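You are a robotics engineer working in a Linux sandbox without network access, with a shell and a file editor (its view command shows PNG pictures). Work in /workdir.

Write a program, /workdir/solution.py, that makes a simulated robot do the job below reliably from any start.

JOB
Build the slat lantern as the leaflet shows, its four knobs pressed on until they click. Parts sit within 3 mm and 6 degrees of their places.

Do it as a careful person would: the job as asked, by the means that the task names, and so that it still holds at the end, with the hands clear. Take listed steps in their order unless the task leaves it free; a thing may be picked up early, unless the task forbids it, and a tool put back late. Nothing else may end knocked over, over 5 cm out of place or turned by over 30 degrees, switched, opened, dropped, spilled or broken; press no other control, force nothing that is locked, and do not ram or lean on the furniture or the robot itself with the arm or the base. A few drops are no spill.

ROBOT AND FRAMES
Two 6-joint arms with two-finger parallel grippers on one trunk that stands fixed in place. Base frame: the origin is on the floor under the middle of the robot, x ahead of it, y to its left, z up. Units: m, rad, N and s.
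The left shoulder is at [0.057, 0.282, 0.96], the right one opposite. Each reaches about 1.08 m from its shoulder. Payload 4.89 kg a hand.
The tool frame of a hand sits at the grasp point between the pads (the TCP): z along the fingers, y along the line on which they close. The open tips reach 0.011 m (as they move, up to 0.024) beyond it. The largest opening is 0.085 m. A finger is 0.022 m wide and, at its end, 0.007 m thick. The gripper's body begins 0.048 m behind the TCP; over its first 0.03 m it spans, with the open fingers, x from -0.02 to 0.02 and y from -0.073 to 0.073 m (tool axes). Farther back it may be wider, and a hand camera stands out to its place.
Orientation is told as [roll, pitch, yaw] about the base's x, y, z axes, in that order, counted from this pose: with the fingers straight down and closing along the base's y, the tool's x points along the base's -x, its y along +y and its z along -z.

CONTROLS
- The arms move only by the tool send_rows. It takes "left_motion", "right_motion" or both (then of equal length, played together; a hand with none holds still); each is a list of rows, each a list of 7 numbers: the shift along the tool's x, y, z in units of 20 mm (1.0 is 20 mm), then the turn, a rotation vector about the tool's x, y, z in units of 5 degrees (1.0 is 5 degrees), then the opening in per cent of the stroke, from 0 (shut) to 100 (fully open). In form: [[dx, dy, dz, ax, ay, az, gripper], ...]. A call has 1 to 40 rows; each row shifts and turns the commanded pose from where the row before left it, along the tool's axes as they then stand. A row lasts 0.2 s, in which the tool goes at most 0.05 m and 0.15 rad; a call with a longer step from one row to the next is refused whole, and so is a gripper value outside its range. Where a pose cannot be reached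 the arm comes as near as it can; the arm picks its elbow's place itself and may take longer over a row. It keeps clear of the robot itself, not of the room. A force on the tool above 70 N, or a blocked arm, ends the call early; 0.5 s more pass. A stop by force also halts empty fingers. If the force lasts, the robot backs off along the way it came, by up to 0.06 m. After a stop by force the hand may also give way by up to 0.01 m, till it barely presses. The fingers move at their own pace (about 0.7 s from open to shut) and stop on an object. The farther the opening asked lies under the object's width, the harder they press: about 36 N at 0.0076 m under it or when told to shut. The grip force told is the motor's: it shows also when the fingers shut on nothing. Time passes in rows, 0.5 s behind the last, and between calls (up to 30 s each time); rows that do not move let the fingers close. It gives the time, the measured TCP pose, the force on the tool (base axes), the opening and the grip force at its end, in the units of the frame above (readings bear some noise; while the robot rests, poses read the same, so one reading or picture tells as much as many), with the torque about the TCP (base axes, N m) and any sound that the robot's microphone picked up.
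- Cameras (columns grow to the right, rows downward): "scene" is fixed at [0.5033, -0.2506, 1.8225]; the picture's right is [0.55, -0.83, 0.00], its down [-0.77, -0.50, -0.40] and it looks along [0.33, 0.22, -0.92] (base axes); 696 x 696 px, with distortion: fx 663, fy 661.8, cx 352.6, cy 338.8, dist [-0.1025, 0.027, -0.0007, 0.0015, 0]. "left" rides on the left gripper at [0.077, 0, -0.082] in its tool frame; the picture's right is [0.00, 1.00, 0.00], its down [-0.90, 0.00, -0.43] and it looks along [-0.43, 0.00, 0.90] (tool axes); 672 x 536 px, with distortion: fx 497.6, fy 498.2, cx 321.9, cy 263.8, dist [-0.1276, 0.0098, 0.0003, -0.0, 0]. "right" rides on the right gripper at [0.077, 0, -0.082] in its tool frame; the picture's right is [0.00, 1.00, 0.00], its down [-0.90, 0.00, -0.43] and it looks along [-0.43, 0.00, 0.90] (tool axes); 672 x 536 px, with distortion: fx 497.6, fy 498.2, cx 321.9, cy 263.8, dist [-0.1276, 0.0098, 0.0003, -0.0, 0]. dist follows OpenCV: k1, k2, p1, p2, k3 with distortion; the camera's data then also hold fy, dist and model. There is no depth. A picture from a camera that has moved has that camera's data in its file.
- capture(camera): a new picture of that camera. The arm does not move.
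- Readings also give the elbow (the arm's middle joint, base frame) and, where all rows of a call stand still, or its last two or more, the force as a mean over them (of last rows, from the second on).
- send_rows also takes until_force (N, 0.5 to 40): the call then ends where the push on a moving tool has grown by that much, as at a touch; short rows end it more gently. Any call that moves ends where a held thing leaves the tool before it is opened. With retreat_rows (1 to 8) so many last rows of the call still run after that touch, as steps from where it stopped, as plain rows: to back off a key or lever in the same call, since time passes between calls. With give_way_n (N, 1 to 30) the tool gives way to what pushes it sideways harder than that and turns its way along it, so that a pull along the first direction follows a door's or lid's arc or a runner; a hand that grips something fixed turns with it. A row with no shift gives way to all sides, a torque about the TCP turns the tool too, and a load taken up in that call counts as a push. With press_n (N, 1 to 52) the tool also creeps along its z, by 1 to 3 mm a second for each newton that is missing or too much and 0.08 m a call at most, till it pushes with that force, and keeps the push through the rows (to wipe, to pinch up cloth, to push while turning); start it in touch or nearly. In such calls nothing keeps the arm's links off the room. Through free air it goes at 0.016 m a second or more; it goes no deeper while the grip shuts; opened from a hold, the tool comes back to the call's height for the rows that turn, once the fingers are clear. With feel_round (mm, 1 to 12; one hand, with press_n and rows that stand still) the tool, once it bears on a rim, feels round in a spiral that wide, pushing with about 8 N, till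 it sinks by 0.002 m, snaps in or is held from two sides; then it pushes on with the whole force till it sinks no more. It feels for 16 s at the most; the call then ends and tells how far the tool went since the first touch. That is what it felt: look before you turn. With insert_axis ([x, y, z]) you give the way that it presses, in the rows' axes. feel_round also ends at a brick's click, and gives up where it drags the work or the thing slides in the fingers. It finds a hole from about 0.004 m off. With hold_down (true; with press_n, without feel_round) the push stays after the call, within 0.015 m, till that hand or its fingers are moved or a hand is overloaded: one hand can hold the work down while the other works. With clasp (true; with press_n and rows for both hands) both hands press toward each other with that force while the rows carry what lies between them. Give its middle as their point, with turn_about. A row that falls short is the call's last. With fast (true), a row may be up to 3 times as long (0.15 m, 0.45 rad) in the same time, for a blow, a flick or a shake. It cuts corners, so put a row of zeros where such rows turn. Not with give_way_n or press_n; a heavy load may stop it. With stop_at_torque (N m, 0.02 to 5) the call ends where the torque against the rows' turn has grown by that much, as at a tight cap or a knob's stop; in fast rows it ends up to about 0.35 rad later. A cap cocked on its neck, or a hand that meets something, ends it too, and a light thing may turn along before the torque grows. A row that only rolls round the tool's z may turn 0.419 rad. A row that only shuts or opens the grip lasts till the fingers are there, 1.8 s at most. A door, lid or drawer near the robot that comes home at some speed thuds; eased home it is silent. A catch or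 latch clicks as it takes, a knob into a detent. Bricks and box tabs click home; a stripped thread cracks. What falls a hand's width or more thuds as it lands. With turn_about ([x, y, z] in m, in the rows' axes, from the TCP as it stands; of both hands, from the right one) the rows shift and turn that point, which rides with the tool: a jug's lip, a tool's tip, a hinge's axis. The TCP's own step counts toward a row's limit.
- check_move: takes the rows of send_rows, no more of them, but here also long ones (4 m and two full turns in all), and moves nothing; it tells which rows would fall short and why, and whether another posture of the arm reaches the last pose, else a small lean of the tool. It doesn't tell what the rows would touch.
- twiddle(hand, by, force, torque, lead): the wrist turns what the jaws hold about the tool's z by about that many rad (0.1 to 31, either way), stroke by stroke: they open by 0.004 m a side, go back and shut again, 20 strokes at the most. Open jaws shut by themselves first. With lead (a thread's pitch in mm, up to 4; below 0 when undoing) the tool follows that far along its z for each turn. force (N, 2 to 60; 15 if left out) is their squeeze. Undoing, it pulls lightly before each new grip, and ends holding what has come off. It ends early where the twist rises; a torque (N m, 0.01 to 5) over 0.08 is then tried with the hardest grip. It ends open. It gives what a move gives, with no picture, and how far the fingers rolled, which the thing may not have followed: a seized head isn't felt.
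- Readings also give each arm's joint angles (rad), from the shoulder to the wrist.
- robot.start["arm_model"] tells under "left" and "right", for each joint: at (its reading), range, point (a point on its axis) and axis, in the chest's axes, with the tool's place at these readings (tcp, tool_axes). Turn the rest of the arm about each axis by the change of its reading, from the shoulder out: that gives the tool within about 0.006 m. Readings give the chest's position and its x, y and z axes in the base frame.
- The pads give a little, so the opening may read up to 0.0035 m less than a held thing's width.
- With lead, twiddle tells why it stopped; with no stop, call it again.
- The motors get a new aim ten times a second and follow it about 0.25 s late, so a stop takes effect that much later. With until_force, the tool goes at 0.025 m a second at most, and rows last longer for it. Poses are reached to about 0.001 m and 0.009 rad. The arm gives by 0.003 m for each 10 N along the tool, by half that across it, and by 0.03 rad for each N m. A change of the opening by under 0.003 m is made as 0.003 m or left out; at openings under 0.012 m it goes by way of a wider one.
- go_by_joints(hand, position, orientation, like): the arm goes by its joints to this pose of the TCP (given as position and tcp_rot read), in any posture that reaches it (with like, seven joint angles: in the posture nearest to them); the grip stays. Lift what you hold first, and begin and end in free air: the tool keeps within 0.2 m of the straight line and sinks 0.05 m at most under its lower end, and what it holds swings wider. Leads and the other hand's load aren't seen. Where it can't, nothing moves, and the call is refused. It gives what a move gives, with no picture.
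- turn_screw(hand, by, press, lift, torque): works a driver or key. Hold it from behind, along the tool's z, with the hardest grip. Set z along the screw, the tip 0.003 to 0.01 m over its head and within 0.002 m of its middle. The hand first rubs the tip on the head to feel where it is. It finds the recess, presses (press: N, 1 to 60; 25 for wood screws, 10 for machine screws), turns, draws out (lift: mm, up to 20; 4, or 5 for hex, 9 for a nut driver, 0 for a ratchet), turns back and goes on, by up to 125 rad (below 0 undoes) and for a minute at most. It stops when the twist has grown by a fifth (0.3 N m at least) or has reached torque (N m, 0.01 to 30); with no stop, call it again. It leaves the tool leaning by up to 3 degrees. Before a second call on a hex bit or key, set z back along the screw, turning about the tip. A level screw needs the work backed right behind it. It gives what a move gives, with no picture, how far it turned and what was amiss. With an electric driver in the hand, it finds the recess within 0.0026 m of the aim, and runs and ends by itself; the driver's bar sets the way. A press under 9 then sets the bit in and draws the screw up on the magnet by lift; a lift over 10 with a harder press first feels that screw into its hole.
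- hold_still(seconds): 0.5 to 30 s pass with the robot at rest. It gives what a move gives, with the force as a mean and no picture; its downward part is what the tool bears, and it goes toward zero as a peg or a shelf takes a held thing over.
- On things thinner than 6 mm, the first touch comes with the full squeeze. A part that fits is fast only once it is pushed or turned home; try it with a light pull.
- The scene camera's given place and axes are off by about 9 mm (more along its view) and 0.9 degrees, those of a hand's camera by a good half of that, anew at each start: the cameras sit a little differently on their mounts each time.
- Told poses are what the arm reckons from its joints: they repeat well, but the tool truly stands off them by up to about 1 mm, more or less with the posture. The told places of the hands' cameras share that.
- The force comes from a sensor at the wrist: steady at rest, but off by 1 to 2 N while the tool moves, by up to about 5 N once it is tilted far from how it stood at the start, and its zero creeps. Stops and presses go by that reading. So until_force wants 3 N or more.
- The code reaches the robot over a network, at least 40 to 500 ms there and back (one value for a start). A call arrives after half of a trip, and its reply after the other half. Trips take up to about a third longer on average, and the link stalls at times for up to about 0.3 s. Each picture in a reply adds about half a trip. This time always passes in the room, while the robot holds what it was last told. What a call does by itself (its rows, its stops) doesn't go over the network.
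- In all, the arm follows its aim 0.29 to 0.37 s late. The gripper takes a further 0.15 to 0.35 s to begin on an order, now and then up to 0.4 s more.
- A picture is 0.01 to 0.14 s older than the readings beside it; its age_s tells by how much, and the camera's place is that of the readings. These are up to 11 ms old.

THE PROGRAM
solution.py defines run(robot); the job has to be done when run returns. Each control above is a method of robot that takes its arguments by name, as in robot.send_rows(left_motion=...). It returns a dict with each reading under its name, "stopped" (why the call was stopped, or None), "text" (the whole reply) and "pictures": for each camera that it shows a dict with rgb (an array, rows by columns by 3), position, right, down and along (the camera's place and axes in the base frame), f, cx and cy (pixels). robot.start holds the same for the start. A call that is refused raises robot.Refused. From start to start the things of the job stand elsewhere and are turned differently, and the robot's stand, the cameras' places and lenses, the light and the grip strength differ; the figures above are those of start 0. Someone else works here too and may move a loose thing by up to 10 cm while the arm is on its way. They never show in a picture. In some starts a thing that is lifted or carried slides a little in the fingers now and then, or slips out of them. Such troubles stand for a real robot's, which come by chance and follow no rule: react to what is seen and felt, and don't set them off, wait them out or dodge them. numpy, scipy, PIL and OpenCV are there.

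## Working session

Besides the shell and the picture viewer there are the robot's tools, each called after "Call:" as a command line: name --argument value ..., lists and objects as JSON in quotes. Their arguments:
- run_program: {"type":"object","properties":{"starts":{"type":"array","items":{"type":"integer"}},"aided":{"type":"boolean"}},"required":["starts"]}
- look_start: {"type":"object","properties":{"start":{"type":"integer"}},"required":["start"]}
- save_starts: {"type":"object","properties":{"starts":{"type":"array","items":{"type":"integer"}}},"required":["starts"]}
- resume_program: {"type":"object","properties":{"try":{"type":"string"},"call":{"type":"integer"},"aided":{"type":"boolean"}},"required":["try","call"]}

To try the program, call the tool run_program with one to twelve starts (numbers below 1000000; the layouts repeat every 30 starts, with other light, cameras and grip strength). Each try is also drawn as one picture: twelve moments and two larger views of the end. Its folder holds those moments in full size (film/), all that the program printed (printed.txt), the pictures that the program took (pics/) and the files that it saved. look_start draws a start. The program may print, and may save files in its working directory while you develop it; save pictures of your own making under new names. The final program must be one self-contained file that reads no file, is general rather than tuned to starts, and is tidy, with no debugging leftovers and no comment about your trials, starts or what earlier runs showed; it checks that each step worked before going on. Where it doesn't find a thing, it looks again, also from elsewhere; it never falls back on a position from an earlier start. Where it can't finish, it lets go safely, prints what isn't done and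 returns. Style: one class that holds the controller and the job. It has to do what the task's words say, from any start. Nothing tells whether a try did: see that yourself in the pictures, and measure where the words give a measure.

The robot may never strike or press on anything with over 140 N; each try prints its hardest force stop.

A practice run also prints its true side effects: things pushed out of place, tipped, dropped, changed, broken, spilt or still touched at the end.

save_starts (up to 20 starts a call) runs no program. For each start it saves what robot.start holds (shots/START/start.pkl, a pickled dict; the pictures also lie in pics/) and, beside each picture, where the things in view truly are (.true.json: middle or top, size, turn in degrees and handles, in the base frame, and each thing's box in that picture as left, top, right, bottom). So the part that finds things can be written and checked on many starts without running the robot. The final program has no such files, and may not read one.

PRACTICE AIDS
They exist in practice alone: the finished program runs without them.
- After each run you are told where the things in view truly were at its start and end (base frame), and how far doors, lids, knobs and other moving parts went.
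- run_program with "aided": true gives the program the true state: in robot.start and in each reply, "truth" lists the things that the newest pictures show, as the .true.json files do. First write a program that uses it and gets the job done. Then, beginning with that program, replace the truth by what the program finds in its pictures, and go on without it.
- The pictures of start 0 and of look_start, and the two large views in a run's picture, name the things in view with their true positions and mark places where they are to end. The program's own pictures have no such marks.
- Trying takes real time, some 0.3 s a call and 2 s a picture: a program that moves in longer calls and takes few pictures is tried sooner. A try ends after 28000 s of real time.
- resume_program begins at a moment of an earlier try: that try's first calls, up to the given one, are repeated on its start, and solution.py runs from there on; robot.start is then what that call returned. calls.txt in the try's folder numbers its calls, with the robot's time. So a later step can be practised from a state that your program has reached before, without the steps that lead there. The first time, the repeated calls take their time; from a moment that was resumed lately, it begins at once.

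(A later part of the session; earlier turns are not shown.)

```bash
cd /workdir/dev; sed -n 431,910p p6_job.py
```

```text
    def shut_on(self, arm, part, grip):
        self.set_opening(arm, 0)
        if abs(arm.width - grip.width) > 4 * MM:
            self.set_opening(arm, grip.opening)
            self.back_off(arm)
            raise RuntimeError(f"the fingers missed the {part.name}")

    def take(self, way, part):
        """Lifts a part. Tells whether it was in its place. If it slides in the fingers, it is put down again."""
        arm = way.arm
        if not self.reach_for(arm, part, way.grip, way.start):
            return False
        self.shut_on(arm, part, way.grip)
        lift, pose = self.depth_of(part) + HOVER, part.pose
        arm.load, arm.pinch, arm.grip, part.on = part, way.grip, inv(pose @ way.start) @ arm.tool, None
        self.glide(arm, raised(arm.tool, lift), 0.006)
        seen = self.fit_load(arm, [focused(self.look(arm), part)], SMALL_SLIPS, 0.47)
        if seen and norm(spot(arm.grip) - spot(way.grip.pose)) < 5 * MM and angle_between(arm.grip, way.grip.pose) < 5 * DEG:
            return True
        self.glide(arm, raised(arm.tool, -lift), 0.003, TOUCH)
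        self.let_go(arm, pose, None)
        self.slipped = True
        raise RuntimeError(f"the {part.name} has slid in the fingers")

    def let_go(self, arm, pose, support):
        part, arm.load = arm.load, None
        part.pose, part.on = pose, support
        self.set_opening(arm, arm.pinch.opening)
        self.back_off(arm)

    def check_seat(self, place, view):
        """Fits what a seat is in. Tells whether that is still there."""
        seen = not place.on or self.refresh(place.on, [view])
        for guide in place.guides if seen else ():
            self.refine(guide, [view])
        return seen

    def put(self, way):
        """Carries the held part to its seat, feels its way in, and lets go."""
        arm, place, part = way.arm, way.seat, way.arm.load
        entry, mouth = self.entry(part, place), place.depth + 3 * MM

        def tool_at(height, offset=(0, 0)):
            return shift(*offset, height) @ place.pose() @ way.way @ arm.grip

        self.travel(arm, tool_at(entry))
        sought = False
        for offset in SEARCH:
            view = self.look(arm)
            self.check_load(arm, view)
            if not (self.check_seat(place, view) or sought):
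                sought = True
                self.seek(arm, place.on)
                self.travel(arm, tool_at(entry))
                continue
            self.steer(arm, tool_at(entry, offset), spot(inv(arm.grip)))
            if not self.glide(arm, tool_at(mouth, offset), 0.004, TOUCH):
                self.check_seat(place, self.look(arm))
                self.steer(arm, tool_at(mouth, offset), spot(inv(arm.grip)))
                if self.lower(arm, place):
                    break
            self.glide(arm, raised(arm.tool, tool_at(entry)[2, 3] - arm.tool[2, 3]), 0.004)
        else:
            raise RuntimeError(f"the {part.name} won't go into {place.title}")
        self.let_go(arm, place.pose() @ way.way, place.on)

    def lower(self, arm, place):
        """Lowers the held part from just over its seat's mouth, as far as the hand has room. Tells whether it went in."""
        def height():
            return arm.load.pose[2, 3] - place.pose()[2, 3]

        def meets(level, step):
            return height() - level > MM and self.glide(arm, raised(arm.tool, level - height()), step, TOUCH)

        end = -3 * MM
        if place.fall:
            ends = np.arange(place.fall, end, -2 * MM)
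            free = clearance(arm, [raised(arm.tool, e - height()) for e in ends], hand_balls(arm, arm.pinch.opening), self.obstacles(arm.load)) > 3.5 * MM
            end = ends[max(0, free.cumprod().sum() - 1)]
        if not meets(max(place.depth - 5 * MM, end), 0.002):
            if meets(max(end, 4 * MM), 0.005):
                meets(max(end, 4 * MM), 0.004)
            meets(end, 0.002)
        on_end = family(arm.load) == "slat" and fallen(arm.load)    # its length below the fingers is hard to see
        return height() < max(end, 0) + np.clip(0.35 * place.depth, 2.2 * MM, 8 * MM) + on_end * 3 * MM

    def carry(self, part, seats):
        """One go at bringing a part to one of these seats; if it goes wrong, the part is put back. Tells whether it got there."""
        way = self.plan(part, seats)
        if way is None:
            self.bring_nearer(part)
            return False
        back = Record(arm=way.arm, seat=self.seat_under(part), way=way.start)
        self.slipped = False
        try:
            if not self.take(way, part):
                return False
            self.put(way)
        except RuntimeError as trouble:
            held = way.arm.load
            if held:
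                self.put(back)
            if not self.slipped:
                if held:
                    self.locate(way.arm, part, [back])
                if not part.on:
                    self.missed.append(way)
                raise
            print(trouble)
        else:
            if self.sits(way.arm, part):
                return True
        return self.locate(way.arm, part, [back, way]) is way

    def seat_under(self, part):
        """The place where a part stands, as a seat."""
        support = part.on or Record(pose=UPRIGHT)
        place = inv(support.pose) @ part.pose
        return seat("its old place", lambda: support.pose @ place, self.depth_of(part), part.on)

    def sits(self, arm, part):
        """Looks, from up to three sides, whether a part stands where it was put."""
        group = self.group_of(part)
        top = max(map(top_height, group))
        share = 0.3 if part.on is self.base and part.name != "knob" else 0.8
        point = np.r_[(1 - share) * spot(group[0].pose)[:2] + share * spot(part.pose)[:2], top - 0.024]
        views = []
        for aside in (0, 60, -60):
            views.append(self.peer(arm, point, 0.1, aside * DEG))
            seen, trial = self.refresh(part, views), Record(**vars(part))
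            if part.on:
                seen = self.refit(trial, views, self.without(part), (1.5, 1.5, 2, 1, 1, 2))
            if seen and norm((spot(trial.pose) - spot(part.pose)) * (1, 1, 0.6)) < 2.5 * MM:
                for thing in group:
                    if thing is part or family(thing) == "post":
                        self.refine(thing, views)
                return True
        return False

    def put_right(self, part):
        """Takes a fallen or hemmed-in part one step on: upright, a slat onto its end, to lie more handily, or toward more room."""
        quarters = [turn(Z, k * 90 * DEG) for k in range(4 if family(part) == "post" else 1)]
        stands = [self.rack_places(part, quarters) if family(part) in ("post", "slat") else self.spare_places(part)]
        if family(part) == "slat":
            stands.append(self.rack_places(part, [ON_END]))
        seats = next((seats for seats in stands if self.plan(part, seats)), None)
        pose, limit = part.pose, np.inf
        for yaw in range(0, 360, 45) if not seats and fallen(part) and family(part) in LYING else ():
            rest = turn(Z, yaw * DEG) @ LYING[family(part)]
            for place in self.spare_places(part, rest=rest)[:4]:
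                choice = [seat(place.title, (place.pose() @ quarter).copy, 0) for quarter in quarters]
                first, part.pose = self.plan(part, choice), place.pose()
                second, part.pose = first and self.plan(part, stands[-1]), pose
                if second and first.cost + second.cost < limit:
                    seats, limit = choice, first.cost + second.cost
        if not seats:
            self.free(part)
        elif self.carry(part, seats) and family(part) == "post" and part.on:
            self.read_grooves(self.right, [part])

    def touch_for(self, part, point):
        """The easiest way to bring the shut fingertips to a point at a part: an arm and a tool pose, or None."""
        poses = np.array([shift(*point) @ turn(Z, yaw * DEG) for yaw in range(0, 360, 15)])
        ways = [(way[0] + grip.cost, arm, poses[way[1]] @ grip.pose) for grip in GRIPS["fingertips"] for arm in self.arms
                if (way := easiest(arm, grip, poses, HOVER, *self.surroundings(part, None)))]
        return min(ways, key=lambda way: way[0])[1:] if ways else None

    def best_nudge(self, part):
        """The untried move that leaves a part easiest to grip, or else with more room and nearer. None if there is none."""
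        solids, moves = solids_of(self.without(part)), []
        for move in nudges(part, solids, self.table):
            if not any(norm(move.point - old.point) < 0.012 and unit(move.stroke) @ unit(old.stroke) > 0.8 for old in self.nudged):
                poses = same_poses(part, shift(*move.offset) @ part.pose)
                costs = [way[0] + grip.cost for grip in grips_for(part) for arm in self.arms
                         if (way := easiest(arm, grip, poses, self.depth_of(part) + HOVER, *self.surroundings(part, None), 4))]
                reach = min(norm((spot(poses[0]) - arm.shoulder)[:2]) for arm in self.arms)
                move.handy = bool(costs)
                move.cost = min(costs + [6]) - 100 * move.gain + 10 * norm(move.offset) + 20 * max(0, reach - 0.85)
                moves.append(move)
        for move in sorted(moves, key=lambda move: move.cost):
            move.arm, move.tool = self.touch_for(part, move.point) or (None, None)
            if move.arm:
                tools = np.array([shift(*share * move.stroke) @ move.tool for share in np.linspace(0, 1, 12)])
                room = clearance(move.arm, tools, hand_balls(move.arm, 0), solids).min()
                if np.isfinite(strain(move.arm, tools)).all() and room > 1.5 * MM:
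                    return move
        return None

    def move_neighbour(self, part):
        """Moves a rack, or a thing in a rack, away from a part that it hems in. Tells whether there was one to move."""
        balls = carried_balls(part.pose, part.shape)
        close = [thing for thing in self.without(part) if gap(solids_of([thing]), balls[:, :3], balls[:, 3]) < 0.025]
        for rack in close:
            if rack.name == "post rack" or rack.name == "slat rack" and len(self.group_of(rack)) > 1:
                apart = rack.pose[1, 3] - self.base.pose[1, 3]
                wanted = np.sign(apart) * np.clip(0.28 - abs(apart), 0, 0.07) * Y
                offset = self.best_offset(rack, lambda offset: 3 * norm(offset - wanted), [part])
                if norm(offset) > 0.015:
                    self.draw(rack, offset)
                    return True
        for thing in close:
            if thing.on and thing.on.name in STOCK:
                places = [place for place in self.rack_places(thing, [UPRIGHT])
                          if norm(spot(place.pose()) - balls[:, :3].mean(0)) > 0.09]
                if self.plan(thing, places):
                    self.bring(thing, lambda: places)
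                    return True
        return False

    def free(self, part):
        """Takes a part that can't be gripped one step toward a grip, and finds it again."""
        move = self.best_nudge(part)
        leaning = abs(np.sin(2 * lean(part.pose))) > 0.2
        if (leaning or not (move and move.handy)) and self.move_neighbour(part):
            arm = self.left if part.pose[1, 3] > 0 else self.right
        elif move:
            arm = move.arm
            self.nudge(move)
            self.review(part)
        else:
            raise RuntimeError(f"the {part.name} can't be taken up")
        self.locate(arm, part)

    def nudge(self, move):
        arm, tool = move.arm, move.tool
        self.nudged.append(move)
        arm.opening = 0
        self.travel(arm, raised(tool, 0.035))
        touched = self.glide(arm, raised(tool, -8 * MM if move.drawn else 0), 0.003, TOUCH)
        if touched and move.drawn:
            shares = np.r_[np.zeros(6), np.linspace(0, 1, 8 + int(norm(move.stroke) / 0.006))]
            self.send(arm, [shift(*share * move.stroke) @ arm.tool for share in shares], press_n=1.5 * TOUCH)
        elif not touched:
            self.glide(arm, shift(*move.stroke) @ tool, 0.004, force=2 * TOUCH)
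        self.glide(arm, raised(arm.tool, BACK_OFF))

    def bring(self, part, seats):
        """Brings a part to one of the seats that seats() gives."""
        self.persist(lambda: self.put_right(part) if fallen(part) else self.carry(part, seats()), f"the {part.name} could not be placed")

    # ------------------------------------------------------------ making room

    def set_aside(self, part, keep_off=()):
        if not self.plan(part, self.spare_places(part, keep_off)):
            raise RuntimeError(f"the {part.name} is out of reach")
        self.bring(part, lambda: self.spare_places(part, keep_off))

    def bring_nearer(self, part):
        """Makes a part easier to get at: draws its rack nearer, or puts it down at a better place."""
        if not part.on:
            return self.put_right(part)
        rack = part.on
        offset = self.rack_offset(rack) if rack.name in STOCK else np.zeros(3)
        if norm(offset) < 0.012:
            raise RuntimeError(f"the {part.name} is out of reach")
        self.draw(rack, offset)

    def draw(self, rack, offset):
        self.drawn[rack.name] = self.drawn[rack.name] + offset
        self.slide(rack, offset)

    def rack_offset(self, rack):
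        """The slide that brings all in a rack within reach of the arm on its side."""
        arm = self.left if rack.name == "slat rack" else self.right
        tools = np.array([raised(thing.pose @ GRIPS[family(thing)][0].pose, 0.03) for thing in self.group_of(rack)[1:]])
        return self.best_offset(rack, lambda offset: overreach(arm, shift(*offset) @ tools, 0.785))

    def best_offset(self, root, penalty, keep_off=()):
        """The free slide of a base or rack that is least in length and penalty together."""
        group = self.group_of(root)
        solids = solids_of([thing for thing in self.without(*group) if thing.name not in ROUND] + list(keep_off))
        balls = carried_balls(root.pose, root.shape)
        rim = apply(inv(self.table.pose), balls[:, :3])[:, 0] - balls[:, 3]
        offsets = np.array(list(itertools.product(np.arange(-0.25, 0.001, 0.01), np.arange(-0.12, 0.121, 0.01), [0])))
        offsets = offsets[offsets[:, 0] + rim.min() > min(rim.min(), 0.005) - 1e-4]
        costs = np.array([norm(offset) + penalty(offset) for offset in offsets])
        least = min(gap(solids, balls[:, :3], balls[:, 3]) - MM, 8 * MM)
        best, limit = np.zeros(3), np.inf
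        for cost, offset in sorted(zip(costs, offsets), key=lambda entry: entry[0]):
            if cost >= limit:
                break
            gaps = [gap(solids, balls[:, :3] + share * offset, balls[:, 3]) for share in (1, 0.75, 0.5, 0.25)]
            cost += 2 * (ROOMY - gaps[0])
            if min(gaps) > least and cost < limit:
                best, limit = offset, cost
        return best

    def slide(self, root, offset, keep_off=()):
        """Slides the base or a rack over the table, after clearing its way."""
        goal = spot(root.pose) + offset
        if norm(offset) < 0.012:
            return
        swept = trail(root, offset)
        for thing in self.without():
            balls = carried_balls(thing.pose, thing.shape)
            if thing.name in ROUND and not thing.on and gap(solids_of(swept), balls[:, :3], balls[:, 3]) < 12 * MM:
                self.set_aside(thing, [*swept, *keep_off])
        self.persist(lambda: self.shove(root, goal), f"the {root.name} won't slide")

    def shove(self, root, goal):
        """One go at sliding the base by its recess, or a rack by a grip. Tells whether it is at the goal."""
        handle, way = self.handle_for(root, (goal - spot(root.pose)) * (1, 1, 0))
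        arm = way.arm
        if not self.reach_for(arm, handle, way.grip, way.start):
            return False
        offset = (goal - spot(root.pose)) * (1, 1, 0)
        play = unit(offset) * (16 if root is self.base else 1) * MM
        try:
            if root is self.base:
                self.glide(arm, raised(arm.tool, -4 * MM), 0.001, TOUCH)
                self.glide(arm, raised(arm.tool, 0.5 * MM))
            else:
                self.shut_on(arm, handle, way.grip)
            before = spot(arm.tool)
            self.glide(arm, shift(*offset + play) @ arm.tool, 0.005, force=25)
            self.shift_group(self.group_of(root), shift(*(spot(arm.tool) - before - play) * (1, 1, 0)) @ root.pose)
            self.glide(arm, shift(*-play / 2) @ arm.tool, 0.005)
        finally:
            self.set_opening(arm, way.grip.opening)
            self.back_off(arm)
        if not self.refresh(root, [self.peer(arm, spot(handle.pose), 0.2)]):
            self.seek(arm, root)
        return norm((goal - spot(root.pose))[:2]) < 0.015

    def handle_for(self, root, offset):
        """What to hold for a slide, and how."""
        group = self.group_of(root)
        best, limit = None, np.inf
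        for handle in group[1:] if root.name == "slat rack" else group:
            floor = solids_of([self.table])
            solids = solids_of(self.without(handle, root))
            poses = same_poses(handle, handle.pose)
            for grip, arm in itertools.product(GRIPS[family(handle)], self.arms):
                ends = shift(*offset * 1.1) @ poses @ grip.pose
                fits = np.isfinite(strain(arm, ends))
                fits[fits] = clearance(arm, ends[fits], hand_balls(arm, grip.opening), self.obstacles(*group)) > 8 * MM if fits.any() else []
                start = fits.any() and easiest(arm, grip, poses[fits], 0, floor, solids, limit - grip.cost)
                if start:
                    limit = grip.cost + start[0]
                    best = handle, Record(arm=arm, grip=grip, start=inv(handle.pose) @ poses[fits][start[1]])
        if best is None:
            raise RuntimeError(f"the {root.name} is out of reach")
        return best

    def make_room(self):
        """Slides the base to where both arms reach over it, and fetches the knobs that the lantern would hide."""
        corners = np.array([self.base.pose @ shift(*corner * MM, 0.18) @ DOWN for corner in SOCKETS])
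        sides = np.array([self.base.pose @ turn(Z, k * 90 * DEG) @ shift(55 * MM, 0, 0.22) @ DOWN for k in range(4)])
        rack, = self.named("slat rack")
        lane = trail(rack, self.rack_offset(rack))
        offset = self.best_offset(self.base, lambda offset: max(overreach(self.right, shift(*offset) @ corners, 0.775),
                                                                overreach(self.left, shift(*offset) @ sides, 0.775)), lane)
        lantern = Record(name="lantern", shape=shape([box((-75, 75), (-75, 75), (0, 210))], ball=0.04), pose=shift(*offset) @ self.base.pose, on=None)
        self.slide(self.base, offset, [lantern, *lane])
        lantern.pose = self.base.pose
        for knob in self.named("knob"):
            present, self.things = self.things, [lantern, *[thing for thing in self.things if not thing.on]]
            later = self.plan(knob, self.spare_places(knob))
            self.things = present
            if not (later and later.cost < 2.5) and self.plan(knob, self.spare_places(knob)):
                self.set_aside(knob, [lantern, *lane])

    # ------------------------------------------------------------ the steps of the leaflet

    def post_seats(self, quarter=0):
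        """The sockets: back left, back right, front left, front right. The door is on the base's -x side."""
        def socket(title, x, y, yaw):
            place = turn(Z, quarter * 90 * DEG) @ shift(x * MM, y * MM, BASE_TOP) @ turn(Z, yaw * DEG)
            return seat(f"the {title} socket", lambda: self.base.pose @ place, TENON, self.base)

        return [socket("back left", 55, 55, 180), socket("back right", 55, -55, 90),
                socket("front left", -55, 55, 0), socket("front right", -55, -55, 0)]

    def choose_door(self):
        """Chooses the door's side and each post's socket so that all are easy to reach; gives the posts by socket."""
        pairs = [sorted(self.named(name), key=lambda post: post.pose[0, 3]) for name in ("corner post", "door post")]
        choices = []
        for quarter in range(4):
            seats = self.post_seats(quarter)
            total, order = 0.2 * -np.cos(heading(self.base.pose) + quarter * 90 * DEG), []
            for pair, sockets in zip(pairs, (seats[:2], seats[2:])):
                costs = np.array([[getattr(self.plan(post, [socket]), "cost", 10) for post in pair] for socket in sockets])
                crossed = np.trace(costs[::-1]) < np.trace(costs)
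                total += min(np.trace(costs), np.trace(costs[::-1]))
                order += pair[::-1] if crossed else pair
            choices.append((total, quarter, order))
        _, quarter, posts = min(choices)
        self.base.pose = self.base.pose @ turn(Z, quarter * 90 * DEG)
        return posts

    def slat_seat(self, title, posts, layer):
        def pose():
            mouths = []
            for post, other in (posts, posts[::-1]):
                toward = np.round(unit(apply(inv(post.pose), spot(other.pose))))
                mouths.append(apply(post.pose, toward * 9 * MM + POST_TOP * Z))
            middle, along = np.mean(mouths, 0), mouths[1] - mouths[0]
            return shift(*middle[:2], self.base.pose[2, 3] + BASE_TOP + layer * SLAT_HEIGHT) @ turn(Z, np.arctan2(along[1], along[0]))

        return seat(f"the {title} grooves", pose, POST_TOP - layer * SLAT_HEIGHT, self.base, posts, fall=0.024 if layer == 0 else 0)

    def install(self, part, place):
        self.bring(part, lambda: [place])
        self.left_to_do.remove(part.name)
        print(f"{part.name}: in {place.title}")

    def put_back(self, rack):
        """Slides a rack back by as much as it was drawn."""
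        offset, self.drawn[rack.name] = self.drawn[rack.name], np.zeros(3)
        self.slide(rack, -offset)

    def press(self, knob, place):
        """Presses a knob with the shut fingers, harder and harder. Tells whether it has clicked."""
        arm, tool = self.touch_for(knob, spot(knob.pose) + KNOB_HEIGHT * Z) or (None, None)
        if not arm:
            raise RuntimeError("the knob is out of reach")
        touch = inv(knob.pose) @ tool
        arm.opening = 0
        self.travel(arm, raised(knob.pose @ touch, 0.03))
        views = [self.look(arm)]
        if not self.refresh(knob, views):
            self.seek(arm, self.base)
            return False
        self.refit(knob, views, self.without(knob), (1, 1, 4, 0.5, 0.5, 0))
        self.steer(arm, raised(knob.pose @ touch, 0.014), np.zeros(3))
        if self.glide(arm, raised(arm.tool, -0.024), 0.002, TOUCH):
            for force in (12, 22, 32, 42, 52):
                if not self.clicked:
                    self.send(arm, [arm.tool] * 6, press_n=force)
        self.back_off(arm)
        if not (self.clicked or self.sits(arm, knob) or self.locate(arm, knob, [Record(seat=place, way=UPRIGHT)])):
            self.bring(knob, lambda: [place])
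        return self.clicked

    def build(self):
        self.survey()
        self.make_room()
        base, dish, candle, frame, post_rack, slat_rack = (self.named(name)[0] for name in ("base", "dish", "candle", "frame", *STOCK))
        self.install(dish, seat("the recess", lambda: raised(base.pose, BASE_TOP - RECESS_DEPTH), RECESS_DEPTH, base))
        self.install(candle, seat("the dish", lambda: moved_to(base.pose, spot(dish.pose) + DISH_FLOOR * Z), 16 * MM, base, [dish]))
        posts = self.choose_door()
        for post, socket in sorted(zip(posts, self.post_seats()), key=lambda pair: (pair[0].name, pair[0].pose[0, 3])):
            self.install(post, socket)
        self.put_back(post_rack)
        for layer, paint in enumerate(LAYERS):
            slats = sorted(self.named(f"{paint} slat"), key=lambda slat: -slat.pose[0, 3])
            for slat, title, (a, b) in zip(slats, ("left", "back", "right"), ((2, 0), (0, 1), (3, 1))):
                if len(self.group_of(slat_rack)) == 2:
                    self.put_back(slat_rack)
                self.install(slat, self.slat_seat(title, (posts[a], posts[b]), layer))
        self.install(frame, seat("its place over the pins", lambda: base.pose @ shift(z=BASE_TOP + POST_TOP) @ turn(Z, 90 * DEG), PIN, base))
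        for knob, hole in zip(self.named("knob"), SOCKETS):
            place = seat("its place on a pin", lambda: frame.pose @ shift(*hole * MM, FRAME_TOP), PIN - FRAME_TOP, base, [frame])
            self.clicked = False
            self.install(knob, place)
            self.persist(lambda: self.press(knob, place), "the knob doesn't click")
            self.left_to_do.remove("knob's click")
        self.put_back(post_rack)

    def clear(self, arm):
        """Sets down what a hand still holds, and takes the arm back."""
        if arm.load:
            self.glide(arm, raised(arm.tool, TABLE_TOP - arm.tool[2, 3]), 0.005, TOUCH)
            self.let_go(arm, arm.load.pose, None)
        self.travel(arm, arm.rest)

    def work(self):
        for step in (self.build, lambda: self.clear(self.left), lambda: self.clear(self.right)):
            try:
                step()
            except Exception as trouble:
                print(f"Stopped: {trouble}")
        print("Not done: " + ", ".join(self.left_to_do) if self.left_to_do else "The lantern is built.")


def run(robot):
    LanternBuilder(robot).work()
```

```bash
cd /workdir/dev; cat hook.py scen2.py mk.sh tr.sh res.py; cat dv.py
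```

```text
# ================================================================ DEV HOOK
import pickle, time, traceback, sys
class _Spy:
    def __init__(s, robot):
        s.r = robot; s.start = robot.start; s.Refused = robot.Refused; s.n = 0; s.t = 0; s.f = open("trace.txt", "w"); s.npic = 0; s.b = None; s.states = []; s.moves = []
    def note(s, *a):
        print(*a, file=s.f, flush=True)
    def __getattr__(s, name):
        fn = getattr(s.r, name)
        def call(**kw):
            s.n += 1
            stack = "/".join(f.name for f in traceback.extract_stack()[:-1] if f.name not in ("run", "work", "build", "send", "<module>", "persist", "<lambda>", "<listcomp>", "g") and "solution" in f.filename)
            try:
                rep = fn(**kw)
            except Exception as e:
                s.note(s.n, name, stack, "EXC", repr(e)[:300]); raise
            if name == "capture":
                s.npic += 1
                b = s.b; arm = b.left if kw["camera"] == "left" else b.right if kw["camera"] == "right" else b.left
                p = rep["pictures"][kw["camera"]]
                s.states.append(dict(n=s.n, stack=stack, cam=kw["camera"], tool=arm.tool.copy(), width=arm.width, mount=arm.mount.pose.copy(),
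                                     pic={k: v for k, v in p.items() if k != "rgb"}, png=cv2.imencode(".png", p["rgb"])[1].tobytes(), before=s.snap()))
                s.note(s.n, "LOOK#%d" % (len(s.states) - 1), kw["camera"], stack)
            else:
                h = "left" if "left_motion" in kw or kw.get("hand") == "left" else "right"
                rows = kw.get(h + "_motion", [])
                s.t = rep["t"]
                s.moves.append((s.n, stack, h, getattr(s.b, h).tool.copy(), kw, {k: v for k, v in rep.items() if k != "pictures"}))
                extra = {k: v for k, v in kw.items() if "motion" not in k}
                s.note(s.n, "t%.0f" % rep["t"], h[0].upper(), stack, "rows", len(rows), extra or "", "p", np.round(np.array(rep[h + "_position"]) * 1e3, 1).tolist(),
                       "F", np.round(rep[h + "_contact_force"], 1).tolist(), "w %.1f" % (rep[h + "_grip_width"] * 1e3), ("TOUCH" if "as much as was asked" in rep["stopped"] else rep["stopped"]) if rep["stopped"] else "",
                       {k: v for k, v in rep.items() if not k.startswith(("left_", "right_", "chest")) and k not in ("t", "text", "pictures", "stopped", "truth") and "allow" not in k} or "")
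                if "press_n" in kw or rep["stopped"] and "until_force" not in kw: s.note("    TEXT", repr(rep["text"][:400]), repr(rep["text"][-300:]))
            return rep
        return call
    def snap(s):
        b = s.b
        return [(t.name, t.pose.copy(), next((i for i, o in enumerate(b.things) if o is t.on), None)) for t in b.things] + ([("table", b.table.pose, None)] if b.table else [])
def run(robot):
    global fit, print
    spy = _Spy(robot)
    b = spy.b = LanternBuilder(spy)
    fit0 = fit
    import builtins
    def print(*a, **k):
        if k: return builtins.print(*a, **k)
        spy.note("PRINT", *a)
        if ": in " not in str(a[0]): builtins.print("t%.0f" % spy.t, *a)
    def wrap(name, show):
        f = getattr(b, name)
        def g(*a, **k):
            th = next((x for x in a if hasattr(x, "shape") and hasattr(x, "name")), None) or getattr(a[0], "load", None)
            p0 = th.pose.copy(); _LAST.clear()
            try:
                return f(*a, **k)
            finally:
                d = twist_of(inv(shift(*spot(p0))) @ th.pose @ inv(p0) @ shift(*spot(p0)))
                spy.note("    ", name, th.name, "d", np.round(d[:3] * 1e3, 2).tolist(), np.round(d[3:] / DEG, 2).tolist(), "sup", " ".join(_LAST))
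                if spy.states: spy.states[-1]["after"] = spy.snap()
        setattr(b, name, g)
    _LAST = []
    fa0 = find_anyhow
    def fa(part, *a):
        p = fa0(part, *a); spy.note("     FOUND", part.name, None if p is None else (np.round(spot(p) * 1e3, 1).tolist(), "z", np.round(p[:3, 2], 2).tolist(), "x", np.round(p[:3, 0], 2).tolist()), max(_LAST[-60:] or [""])); return p
    globals()["find_anyhow"] = fa
    take0 = b.take
    def take(way, part):
        t = part.pose @ way.start @ way.grip.pose; e = way.seat.pose() @ way.way @ way.grip.pose
        spy.note("     TAKE", part.name, way.arm.name, "w%.0f" % (way.grip.width * 1e3), "tilt %.0f->%.0f" % (lean(t) / DEG, lean(e) / DEG), way.seat.title, "cost %.1f" % way.cost); return take0(way, part)
    b.take = take
    def fit(*a, **k):
        out = fit0(*a, **k); _LAST.append("%.2f/%d" % (out[0].support, out[0].seen)); return out
    wrap("refit", 1); wrap("fit_load", 1)
    if "scenario" in globals(): scenario(b, spy)
    build0 = b.build
    def build():
        try: build0()
        except Exception:
            spy.note(traceback.format_exc()[-600:]); print("CRASH", [f.name for f in traceback.extract_tb(sys.exc_info()[2])][-6:])
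            for c in ("left", "right"): spy.capture(camera=c)
            raise
    b.build = build
    try:
        b.work()
    except Exception:
        try:
            for c in ("left", "right"): spy.capture(camera=c)
            robot.capture(camera="scene")
        except Exception as e: spy.note(repr(e))
        spy.note(traceback.format_exc()[-400:]); print("CRASH", [f.name for f in traceback.extract_tb(sys.exc_info()[2])][-6:], repr(sys.exc_info()[1]))
    finally:
        if spy.states: spy.states[-1]["after"] = spy.snap()
        pickle.dump(spy.states, open("states.pkl", "wb")); pickle.dump(spy.moves, open("moves.pkl", "wb"))
        builtins.print("end t%.0f calls %d pics %d cpu %.0f" % (spy.t, spy.n, spy.npic, time.process_time()))


ODDS = dict(dish=.4, candle=.4, frame=.35, slat=.16, post=.2, knob=.28)
def scenario(b, spy):
    rng = np.random.default_rng(int(abs(b.left.tool[0, 3]) * 1e5) + int(spy.start["pictures"]["scene"]["rgb"].sum()) % 1000)
    send0 = b.send; done = []
    def send(arm, tools, **options):
        stack = [f.name for f in traceback.extract_stack()]
        part = arm.load
        if part and stack[-3:-1] == ["put", "travel"] and len(tools) > 6 and rng.random() < ODDS.get(family(part), 0) * (.3 if any(p is part for p in done) else 1):
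            done.append(part)
            k = int(rng.integers(1, min(len(tools), 34) - 1)); poses = [arm.tool, *tools, *[tools[-1]] * 5][:k + 6]
            rows = [[*map(float, twist_of(inv(p) @ q) / ROW_UNITS), float(100 * (arm.width + .007) / STROKE) if k <= i < k + 3 else 0.] for i, (p, q) in enumerate(zip(poses, poses[1:]))]
            print("DROP", part.name, "row %d/%d" % (k, len(tools)), np.round(spot(tools[k]) * 1e3).tolist())
            b.read(spy.send_rows(**{arm.name + "_motion": rows}))
            b.read(spy.send_rows(**{arm.name + "_motion": [[0.] * 7]}))
            send0(arm, [arm.tool])
            print("  still held"); return b.travel(arm, tools[-1])
        return send0(arm, tools, **options)
    b.send = send
#!/bin/bash
cd /workdir/dev
if [ "$1" = final ]; then cat p[1-9]_*.py > ../solution.py; else cat p[1-9]_*.py hook.py > ../solution.py; fi
python -m py_compile ../solution.py && wc -l ../solution.py
#!/bin/bash
# tr.sh run start [from [to]]  : compact trace
f=$(printf "/workdir/runs/%03d_start%d/trace.txt" $1 $2)
awk -v a=${3:-0} -v b=${4:-99999} '{ if ($1+0>0) n=$1+0; if (n>=a && n<=b) print }' $f | sed -e 's/{"[a-z]* joints allow[^}]*}//' -e 's/stopped in row.*as much as.*/TOUCH/' -e "s/{'until_force': \([0-9.]*\)}/uf\1/" -e 's/install\/bring\/carry\///' -e 's/, /,/g' -e 's/  */ /g' -e 's/\/glide//' -e 's/\/look//' -e 's/ rows / r/' | cut -c1-${W:-170}
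# res.py run:st:call:name ... -> appends a resume scenario to solution.py
from dv import *
import base64
D=[]
for a in sys.argv[1:]:
    run,st,call,name=a.split(':'); run,st,call=int(run),int(st),int(call); S=states(run,st)
    s=next(s for s in S if s['n']>call); mv=[m for m in pickle.load(open(rundir(run,st)+'/moves.pkl','rb')) if m[0]<=call][-1]
    D.append(dict(at=np.r_[mv[5]['left_position'],mv[5]['right_position']].tolist(),snap=[(n,P.tolist(),i) for n,P,i in s['before']],cam=s['cam'],name=name.replace('_',' '),mounts={c:[x for x in S if x['cam']==c][-1]['mount'].tolist() for c in('left','right')}))
open('../solution.py','a').write('''

SNAPS = %r
def scenario(b, spy):
    d = min(SNAPS, key=lambda d: norm(np.r_[spot(b.left.tool), spot(b.right.tool)] - d["at"]))
    T = [new_thing(n, np.array(P)) for n, P, _ in d["snap"]]
    for t, (n, P, i) in zip(T, d["snap"]): t.on = T[i] if i is not None else None
    b.table = T.pop(); b.things = T; b.base = b.named("base")[0]
    for a in b.arms: a.mount.pose = np.array(d["mounts"][a.name]); a.opening = min(a.width, STROKE)
    arm = getattr(b, d["cam"])
    part = min([t for t in T if t.name == d["name"] and not t.on], key=lambda t: norm((spot(t.pose) - spot(arm.tool))[:2]))
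    def build():
        b.locate(arm, part)
        b.persist(lambda: b.put_right(part) if fallen(part) else True, "no luck")
        print("UPRIGHT", part.name, np.round(spot(part.pose) * 1e3)); b.left_to_do = []
    b.build = build
''' % D)
import sys,os,glob,pickle,json,time
for f in sorted(glob.glob('/workdir/dev/p[0-9]_*.py')): exec(compile(open(f).read(),f,'exec'))
from util import mosaic,loadpic,onz
np.set_printoptions(precision=2,suppress=True,linewidth=200)
def draw(view,things,s=2,gam=1,others=None):
    im=cv2.resize((255*(view.rgb[:,:,::-1]/255.)**gam).astype(np.uint8),None,fx=s,fy=s,interpolation=cv2.INTER_CUBIC)
    for t in things:
        e=seen_edges(view,t,things if others is None else others)
        if not len(e.points): continue
        match_edges(e,1.5)
        for q,m,tr in zip(e.pixels,e.offset,e.trust):
            cv2.circle(im,tuple(int(v) for v in np.round(((q+.5)*s-.5)*8)),8,(0,255,0) if abs(m)<1 and tr>0.1 else (0,0,255),-1,cv2.LINE_AA,3)
    return im
def ps(T): return '%s yaw %.1f lean %.1f'%(np.round(spot(T)*1e3,1),heading(T)/DEG,lean(T)/DEG)
def toolpose(r,h):
    T=shift(*r[h+'_position']); T[:3,:3]=Rotation.from_euler('xyz',r[h+'_tcp_rot']).as_matrix()@np.diag([-1.,1,-1]); return T
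def truth(st):
    out={}
    for f in glob.glob(f'/workdir/shots/{st%30}/pics/*.true.json'):
        for t in json.load(open(f))['things']:
            n={'lantern base':'base','candle dish':'dish','pillar candle':'candle'}.get(t['name'],t['name'])
            z=.766 if 'post' in n else .746 if 'slat' in n else .74
            out[n,tuple(t['centre'])]=new_thing(n,shift(*t['centre'][:2],z)@turn(Z,t['yaw']*DEG))
    return list(out.values())
def survey(path):
    log=pickle.load(open(path,'rb')); V=[]
    for h in('left','right'):
        m=Record(); vs=[make_view(p,toolpose(r,h),r[h+'_grip_width'],m) for hh,tag,r,p in log if hh==h and tag=='survey']
        m.support=calibrate(vs); V+=vs
    return V
COL={'walnut':(40,60,110),'beech':(120,180,220),'white':(255,255,255),'brass':(0,170,220),'wax':(200,240,250),'red':(40,40,220),'yellow':(0,220,240),'teal':(170,150,0),'paper':(230,230,230),None:(90,90,90)}
def topmap(things,title='',S=330):
    im=np.full((int(.68*S),int(1.3*S),3),150,np.uint8)
    px=lambda p:np.c_[(0.65-p[:,1])*S,(1.24-p[:,0])*S].round().astype(np.int32)
    for t in things:
        if t.name=='table': cv2.polylines(im,[px(apply(t.pose,np.array([[0,-.7,0],[0,.7,0]])))],0,(0,0,0)); continue
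        for P,h,r,c in zip(t.shape.solids.pose,t.shape.solids.half,t.shape.solids.round,t.shape.paints):
            C=np.array(list(itertools.product((-1,1),repeat=3)))*h if not r else np.array([(np.cos(a),np.sin(a),z) for a in np.arange(12)*np.pi/6 for z in(-1,1)])*h
            cv2.fillConvexPoly(im,cv2.convexHull(px(apply(t.pose@P,C))),COL[c])
    for s in(1,-1):
        for r,c in((.88,(255,0,0)),(.915,(0,130,0))): cv2.circle(im,tuple(px(np.array([[.06,.42*s,0]]))[0].tolist()),int(r*S),c,1)
    cv2.putText(im,title,(4,16),0,.55,(0,0,0),2); cv2.rectangle(im,(0,0),im.shape[1::-1],(0,0,0))
    return im
import re
def rundir(run,st): return glob.glob(f'/workdir/runs/{run:03d}_start{st}')[0]
@functools.lru_cache(2)
def states(run,st): return pickle.load(open(rundir(run,st)+'/states.pkl','rb'))
def state(run,st,k,when='after'):
    s=states(run,st)[k]; p=dict(s['pic']); p['rgb']=cv2.imdecode(np.frombuffer(s['png'],np.uint8),1)
    v=make_view(p,s['tool'],s['width'],Record(pose=s['mount']))
    snap=s.get(when,s['before']); T=[new_thing(n,P) for n,P,_ in snap]
    for t,(n,P,i) in zip(T,snap): t.on=T[i] if i is not None else None
    return v,[t for t in T if t.name!='table']
def show(items,n=2,s=1,box=None,out='../tmp/a.png',gam=.8):
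    ims=[]
    for run,st,k in items:
        v,T=state(run,st,k); im=draw(v,T,2,gam)
        if box: im=im[box[1]*2:box[3]*2,box[0]*2:box[2]*2].copy()
        cv2.putText(im,f'{st}#{k}',(5,30),0,1,(255,0,255),2); ims.append(im)
    mosaic(ims,n,out,s/2)
def held_of(v,T): return min([t for t in T if t.on is None and family(t) in GRIPS and t.name!='base'],key=lambda t:norm(apply(t.pose,t.shape.balls[:,:3])-spot(v.tool)).min())
class _R:
    start={f'{h}_{k}':v for h in('left','right') for k,v in(('position',[.54,.36 if h=='left' else -.36,1.12]),('tcp_rot',[0,0,0]),('grip_width',.085))}
def builder(run,st,k,when='before'):
    v,T=state(run,st,k,when); B=LanternBuilder(_R); B.things=T; B.base=B.named('base')[0]; B.table=new_thing('table',states(run,st)[k]['before'][-1][1]); return B
```

```bash
cd /workdir; cat runs/026_start99/printed.txt | cut -c1-200 | tail -40; grep "FOUND\|PRINT\|TAKE" runs/026_start99/trace.txt | cut -c1-220 | tail -40
```

```text
t50 looking for the base
t118 DROP dish row 3/18 [752.0, -288.0, 858.0]
t128 the dish has slipped out of the fingers
t128 looking for the dish
t298 the corner post has slid in the fingers
t298 looking for the corner post
t555 DROP red slat row 9/30 [701.0, 124.0, 993.0]
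t565 the red slat has slipped out of the fingers
t565 looking for the red slat
t656 the red slat has slipped out of the fingers
t656 looking for the red slat
t738 looking for the slat rack
t747 looking for the teal slat
t875 the yellow slat is out of reach
t875 the yellow slat is out of reach
t892 looking for the teal slat
t907 the yellow slat is out of reach
t926 CRASH ['install', 'bring', 'persist', '<lambda>', 'carry', 'bring_nearer']
t926 Stopped: the yellow slat is out of reach
t932 Not done: teal slat, teal slat, yellow slat, teal slat, frame, knob, knob's click, knob, knob's click, knob, knob's click, knob, knob's click
end t932 calls 540 pics 157 cpu 72
PRINT the corner post has slid in the fingers
PRINT looking for the corner post
     FOUND corner post ([927.2, -195.0, 766.2], 'z', [-0.0, -0.0, 1.0], 'x', [-0.02, -1.0, -0.0]) 0.79/789
     TAKE corner post right w24 tilt 10->10 the back left socket cost 0.4
PRINT corner post: in the back left socket
     TAKE door post right w24 tilt 0->0 the front right socket cost 0.1
PRINT door post: in the front right socket
     TAKE door post right w24 tilt 20->20 the front left socket cost 1.7
PRINT door post: in the front left socket
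     TAKE red slat left w6 tilt 0->0 the left grooves cost 1.5
PRINT red slat: in the left grooves
     TAKE red slat left w6 tilt 0->0 the back grooves cost 0.8
PRINT red slat: in the back grooves
     TAKE red slat right w6 tilt 0->0 the right grooves cost 1.1
PRINT DROP red slat row 9/30 [701.0, 124.0, 993.0]
PRINT the red slat has slipped out of the fingers
PRINT looking for the red slat
     FOUND red slat ([711.1, 109.9, 756.9], 'z', [0.52, 0.23, 0.82], 'x', [-0.44, 0.9, 0.03]) 0.97/31
     TAKE red slat left w6 tilt 35->0 its rack cost 2.1
     TAKE red slat right w6 tilt 0->0 the right grooves cost 1.0
PRINT the red slat has slipped out of the fingers
PRINT looking for the red slat
     FOUND red slat ([701.5, 166.1, 746.2], 'z', [-0.02, -0.0, 1.0], 'x', [-0.04, -1.0, -0.0]) 0.98/31
     TAKE red slat right w6 tilt 1->0 the right grooves cost 1.1
PRINT red slat: in the right grooves
PRINT looking for the slat rack
PRINT looking for the teal slat
     FOUND teal slat ([729.6, 165.3, 746.5], 'z', [0.19, 0.0, 0.98], 'x', [0.04, 1.0, -0.01]) 0.92/346
     TAKE yellow slat left w6 tilt 0->0 the left grooves cost 0.7
PRINT yellow slat: in the left grooves
     TAKE yellow slat left w6 tilt 0->0 the back grooves cost 0.8
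PRINT yellow slat: in the back grooves
PRINT the yellow slat is out of reach
PRINT the yellow slat is out of reach
PRINT looking for the teal slat
     FOUND teal slat ([689.4, 173.6, 747.0], 'z', [0.21, -0.0, 0.98], 'x', [-0.04, -1.0, 0.01]) 0.97/330
PRINT the yellow slat is out of reach
PRINT CRASH ['install', 'bring', 'persist', '<lambda>', 'carry', 'bring_nearer']
PRINT Stopped: the yellow slat is out of reach
PRINT Not done: teal slat, teal slat, yellow slat, teal slat, frame, knob, knob's click, knob, knob's click, knob, knob's click, knob, knob's click
```

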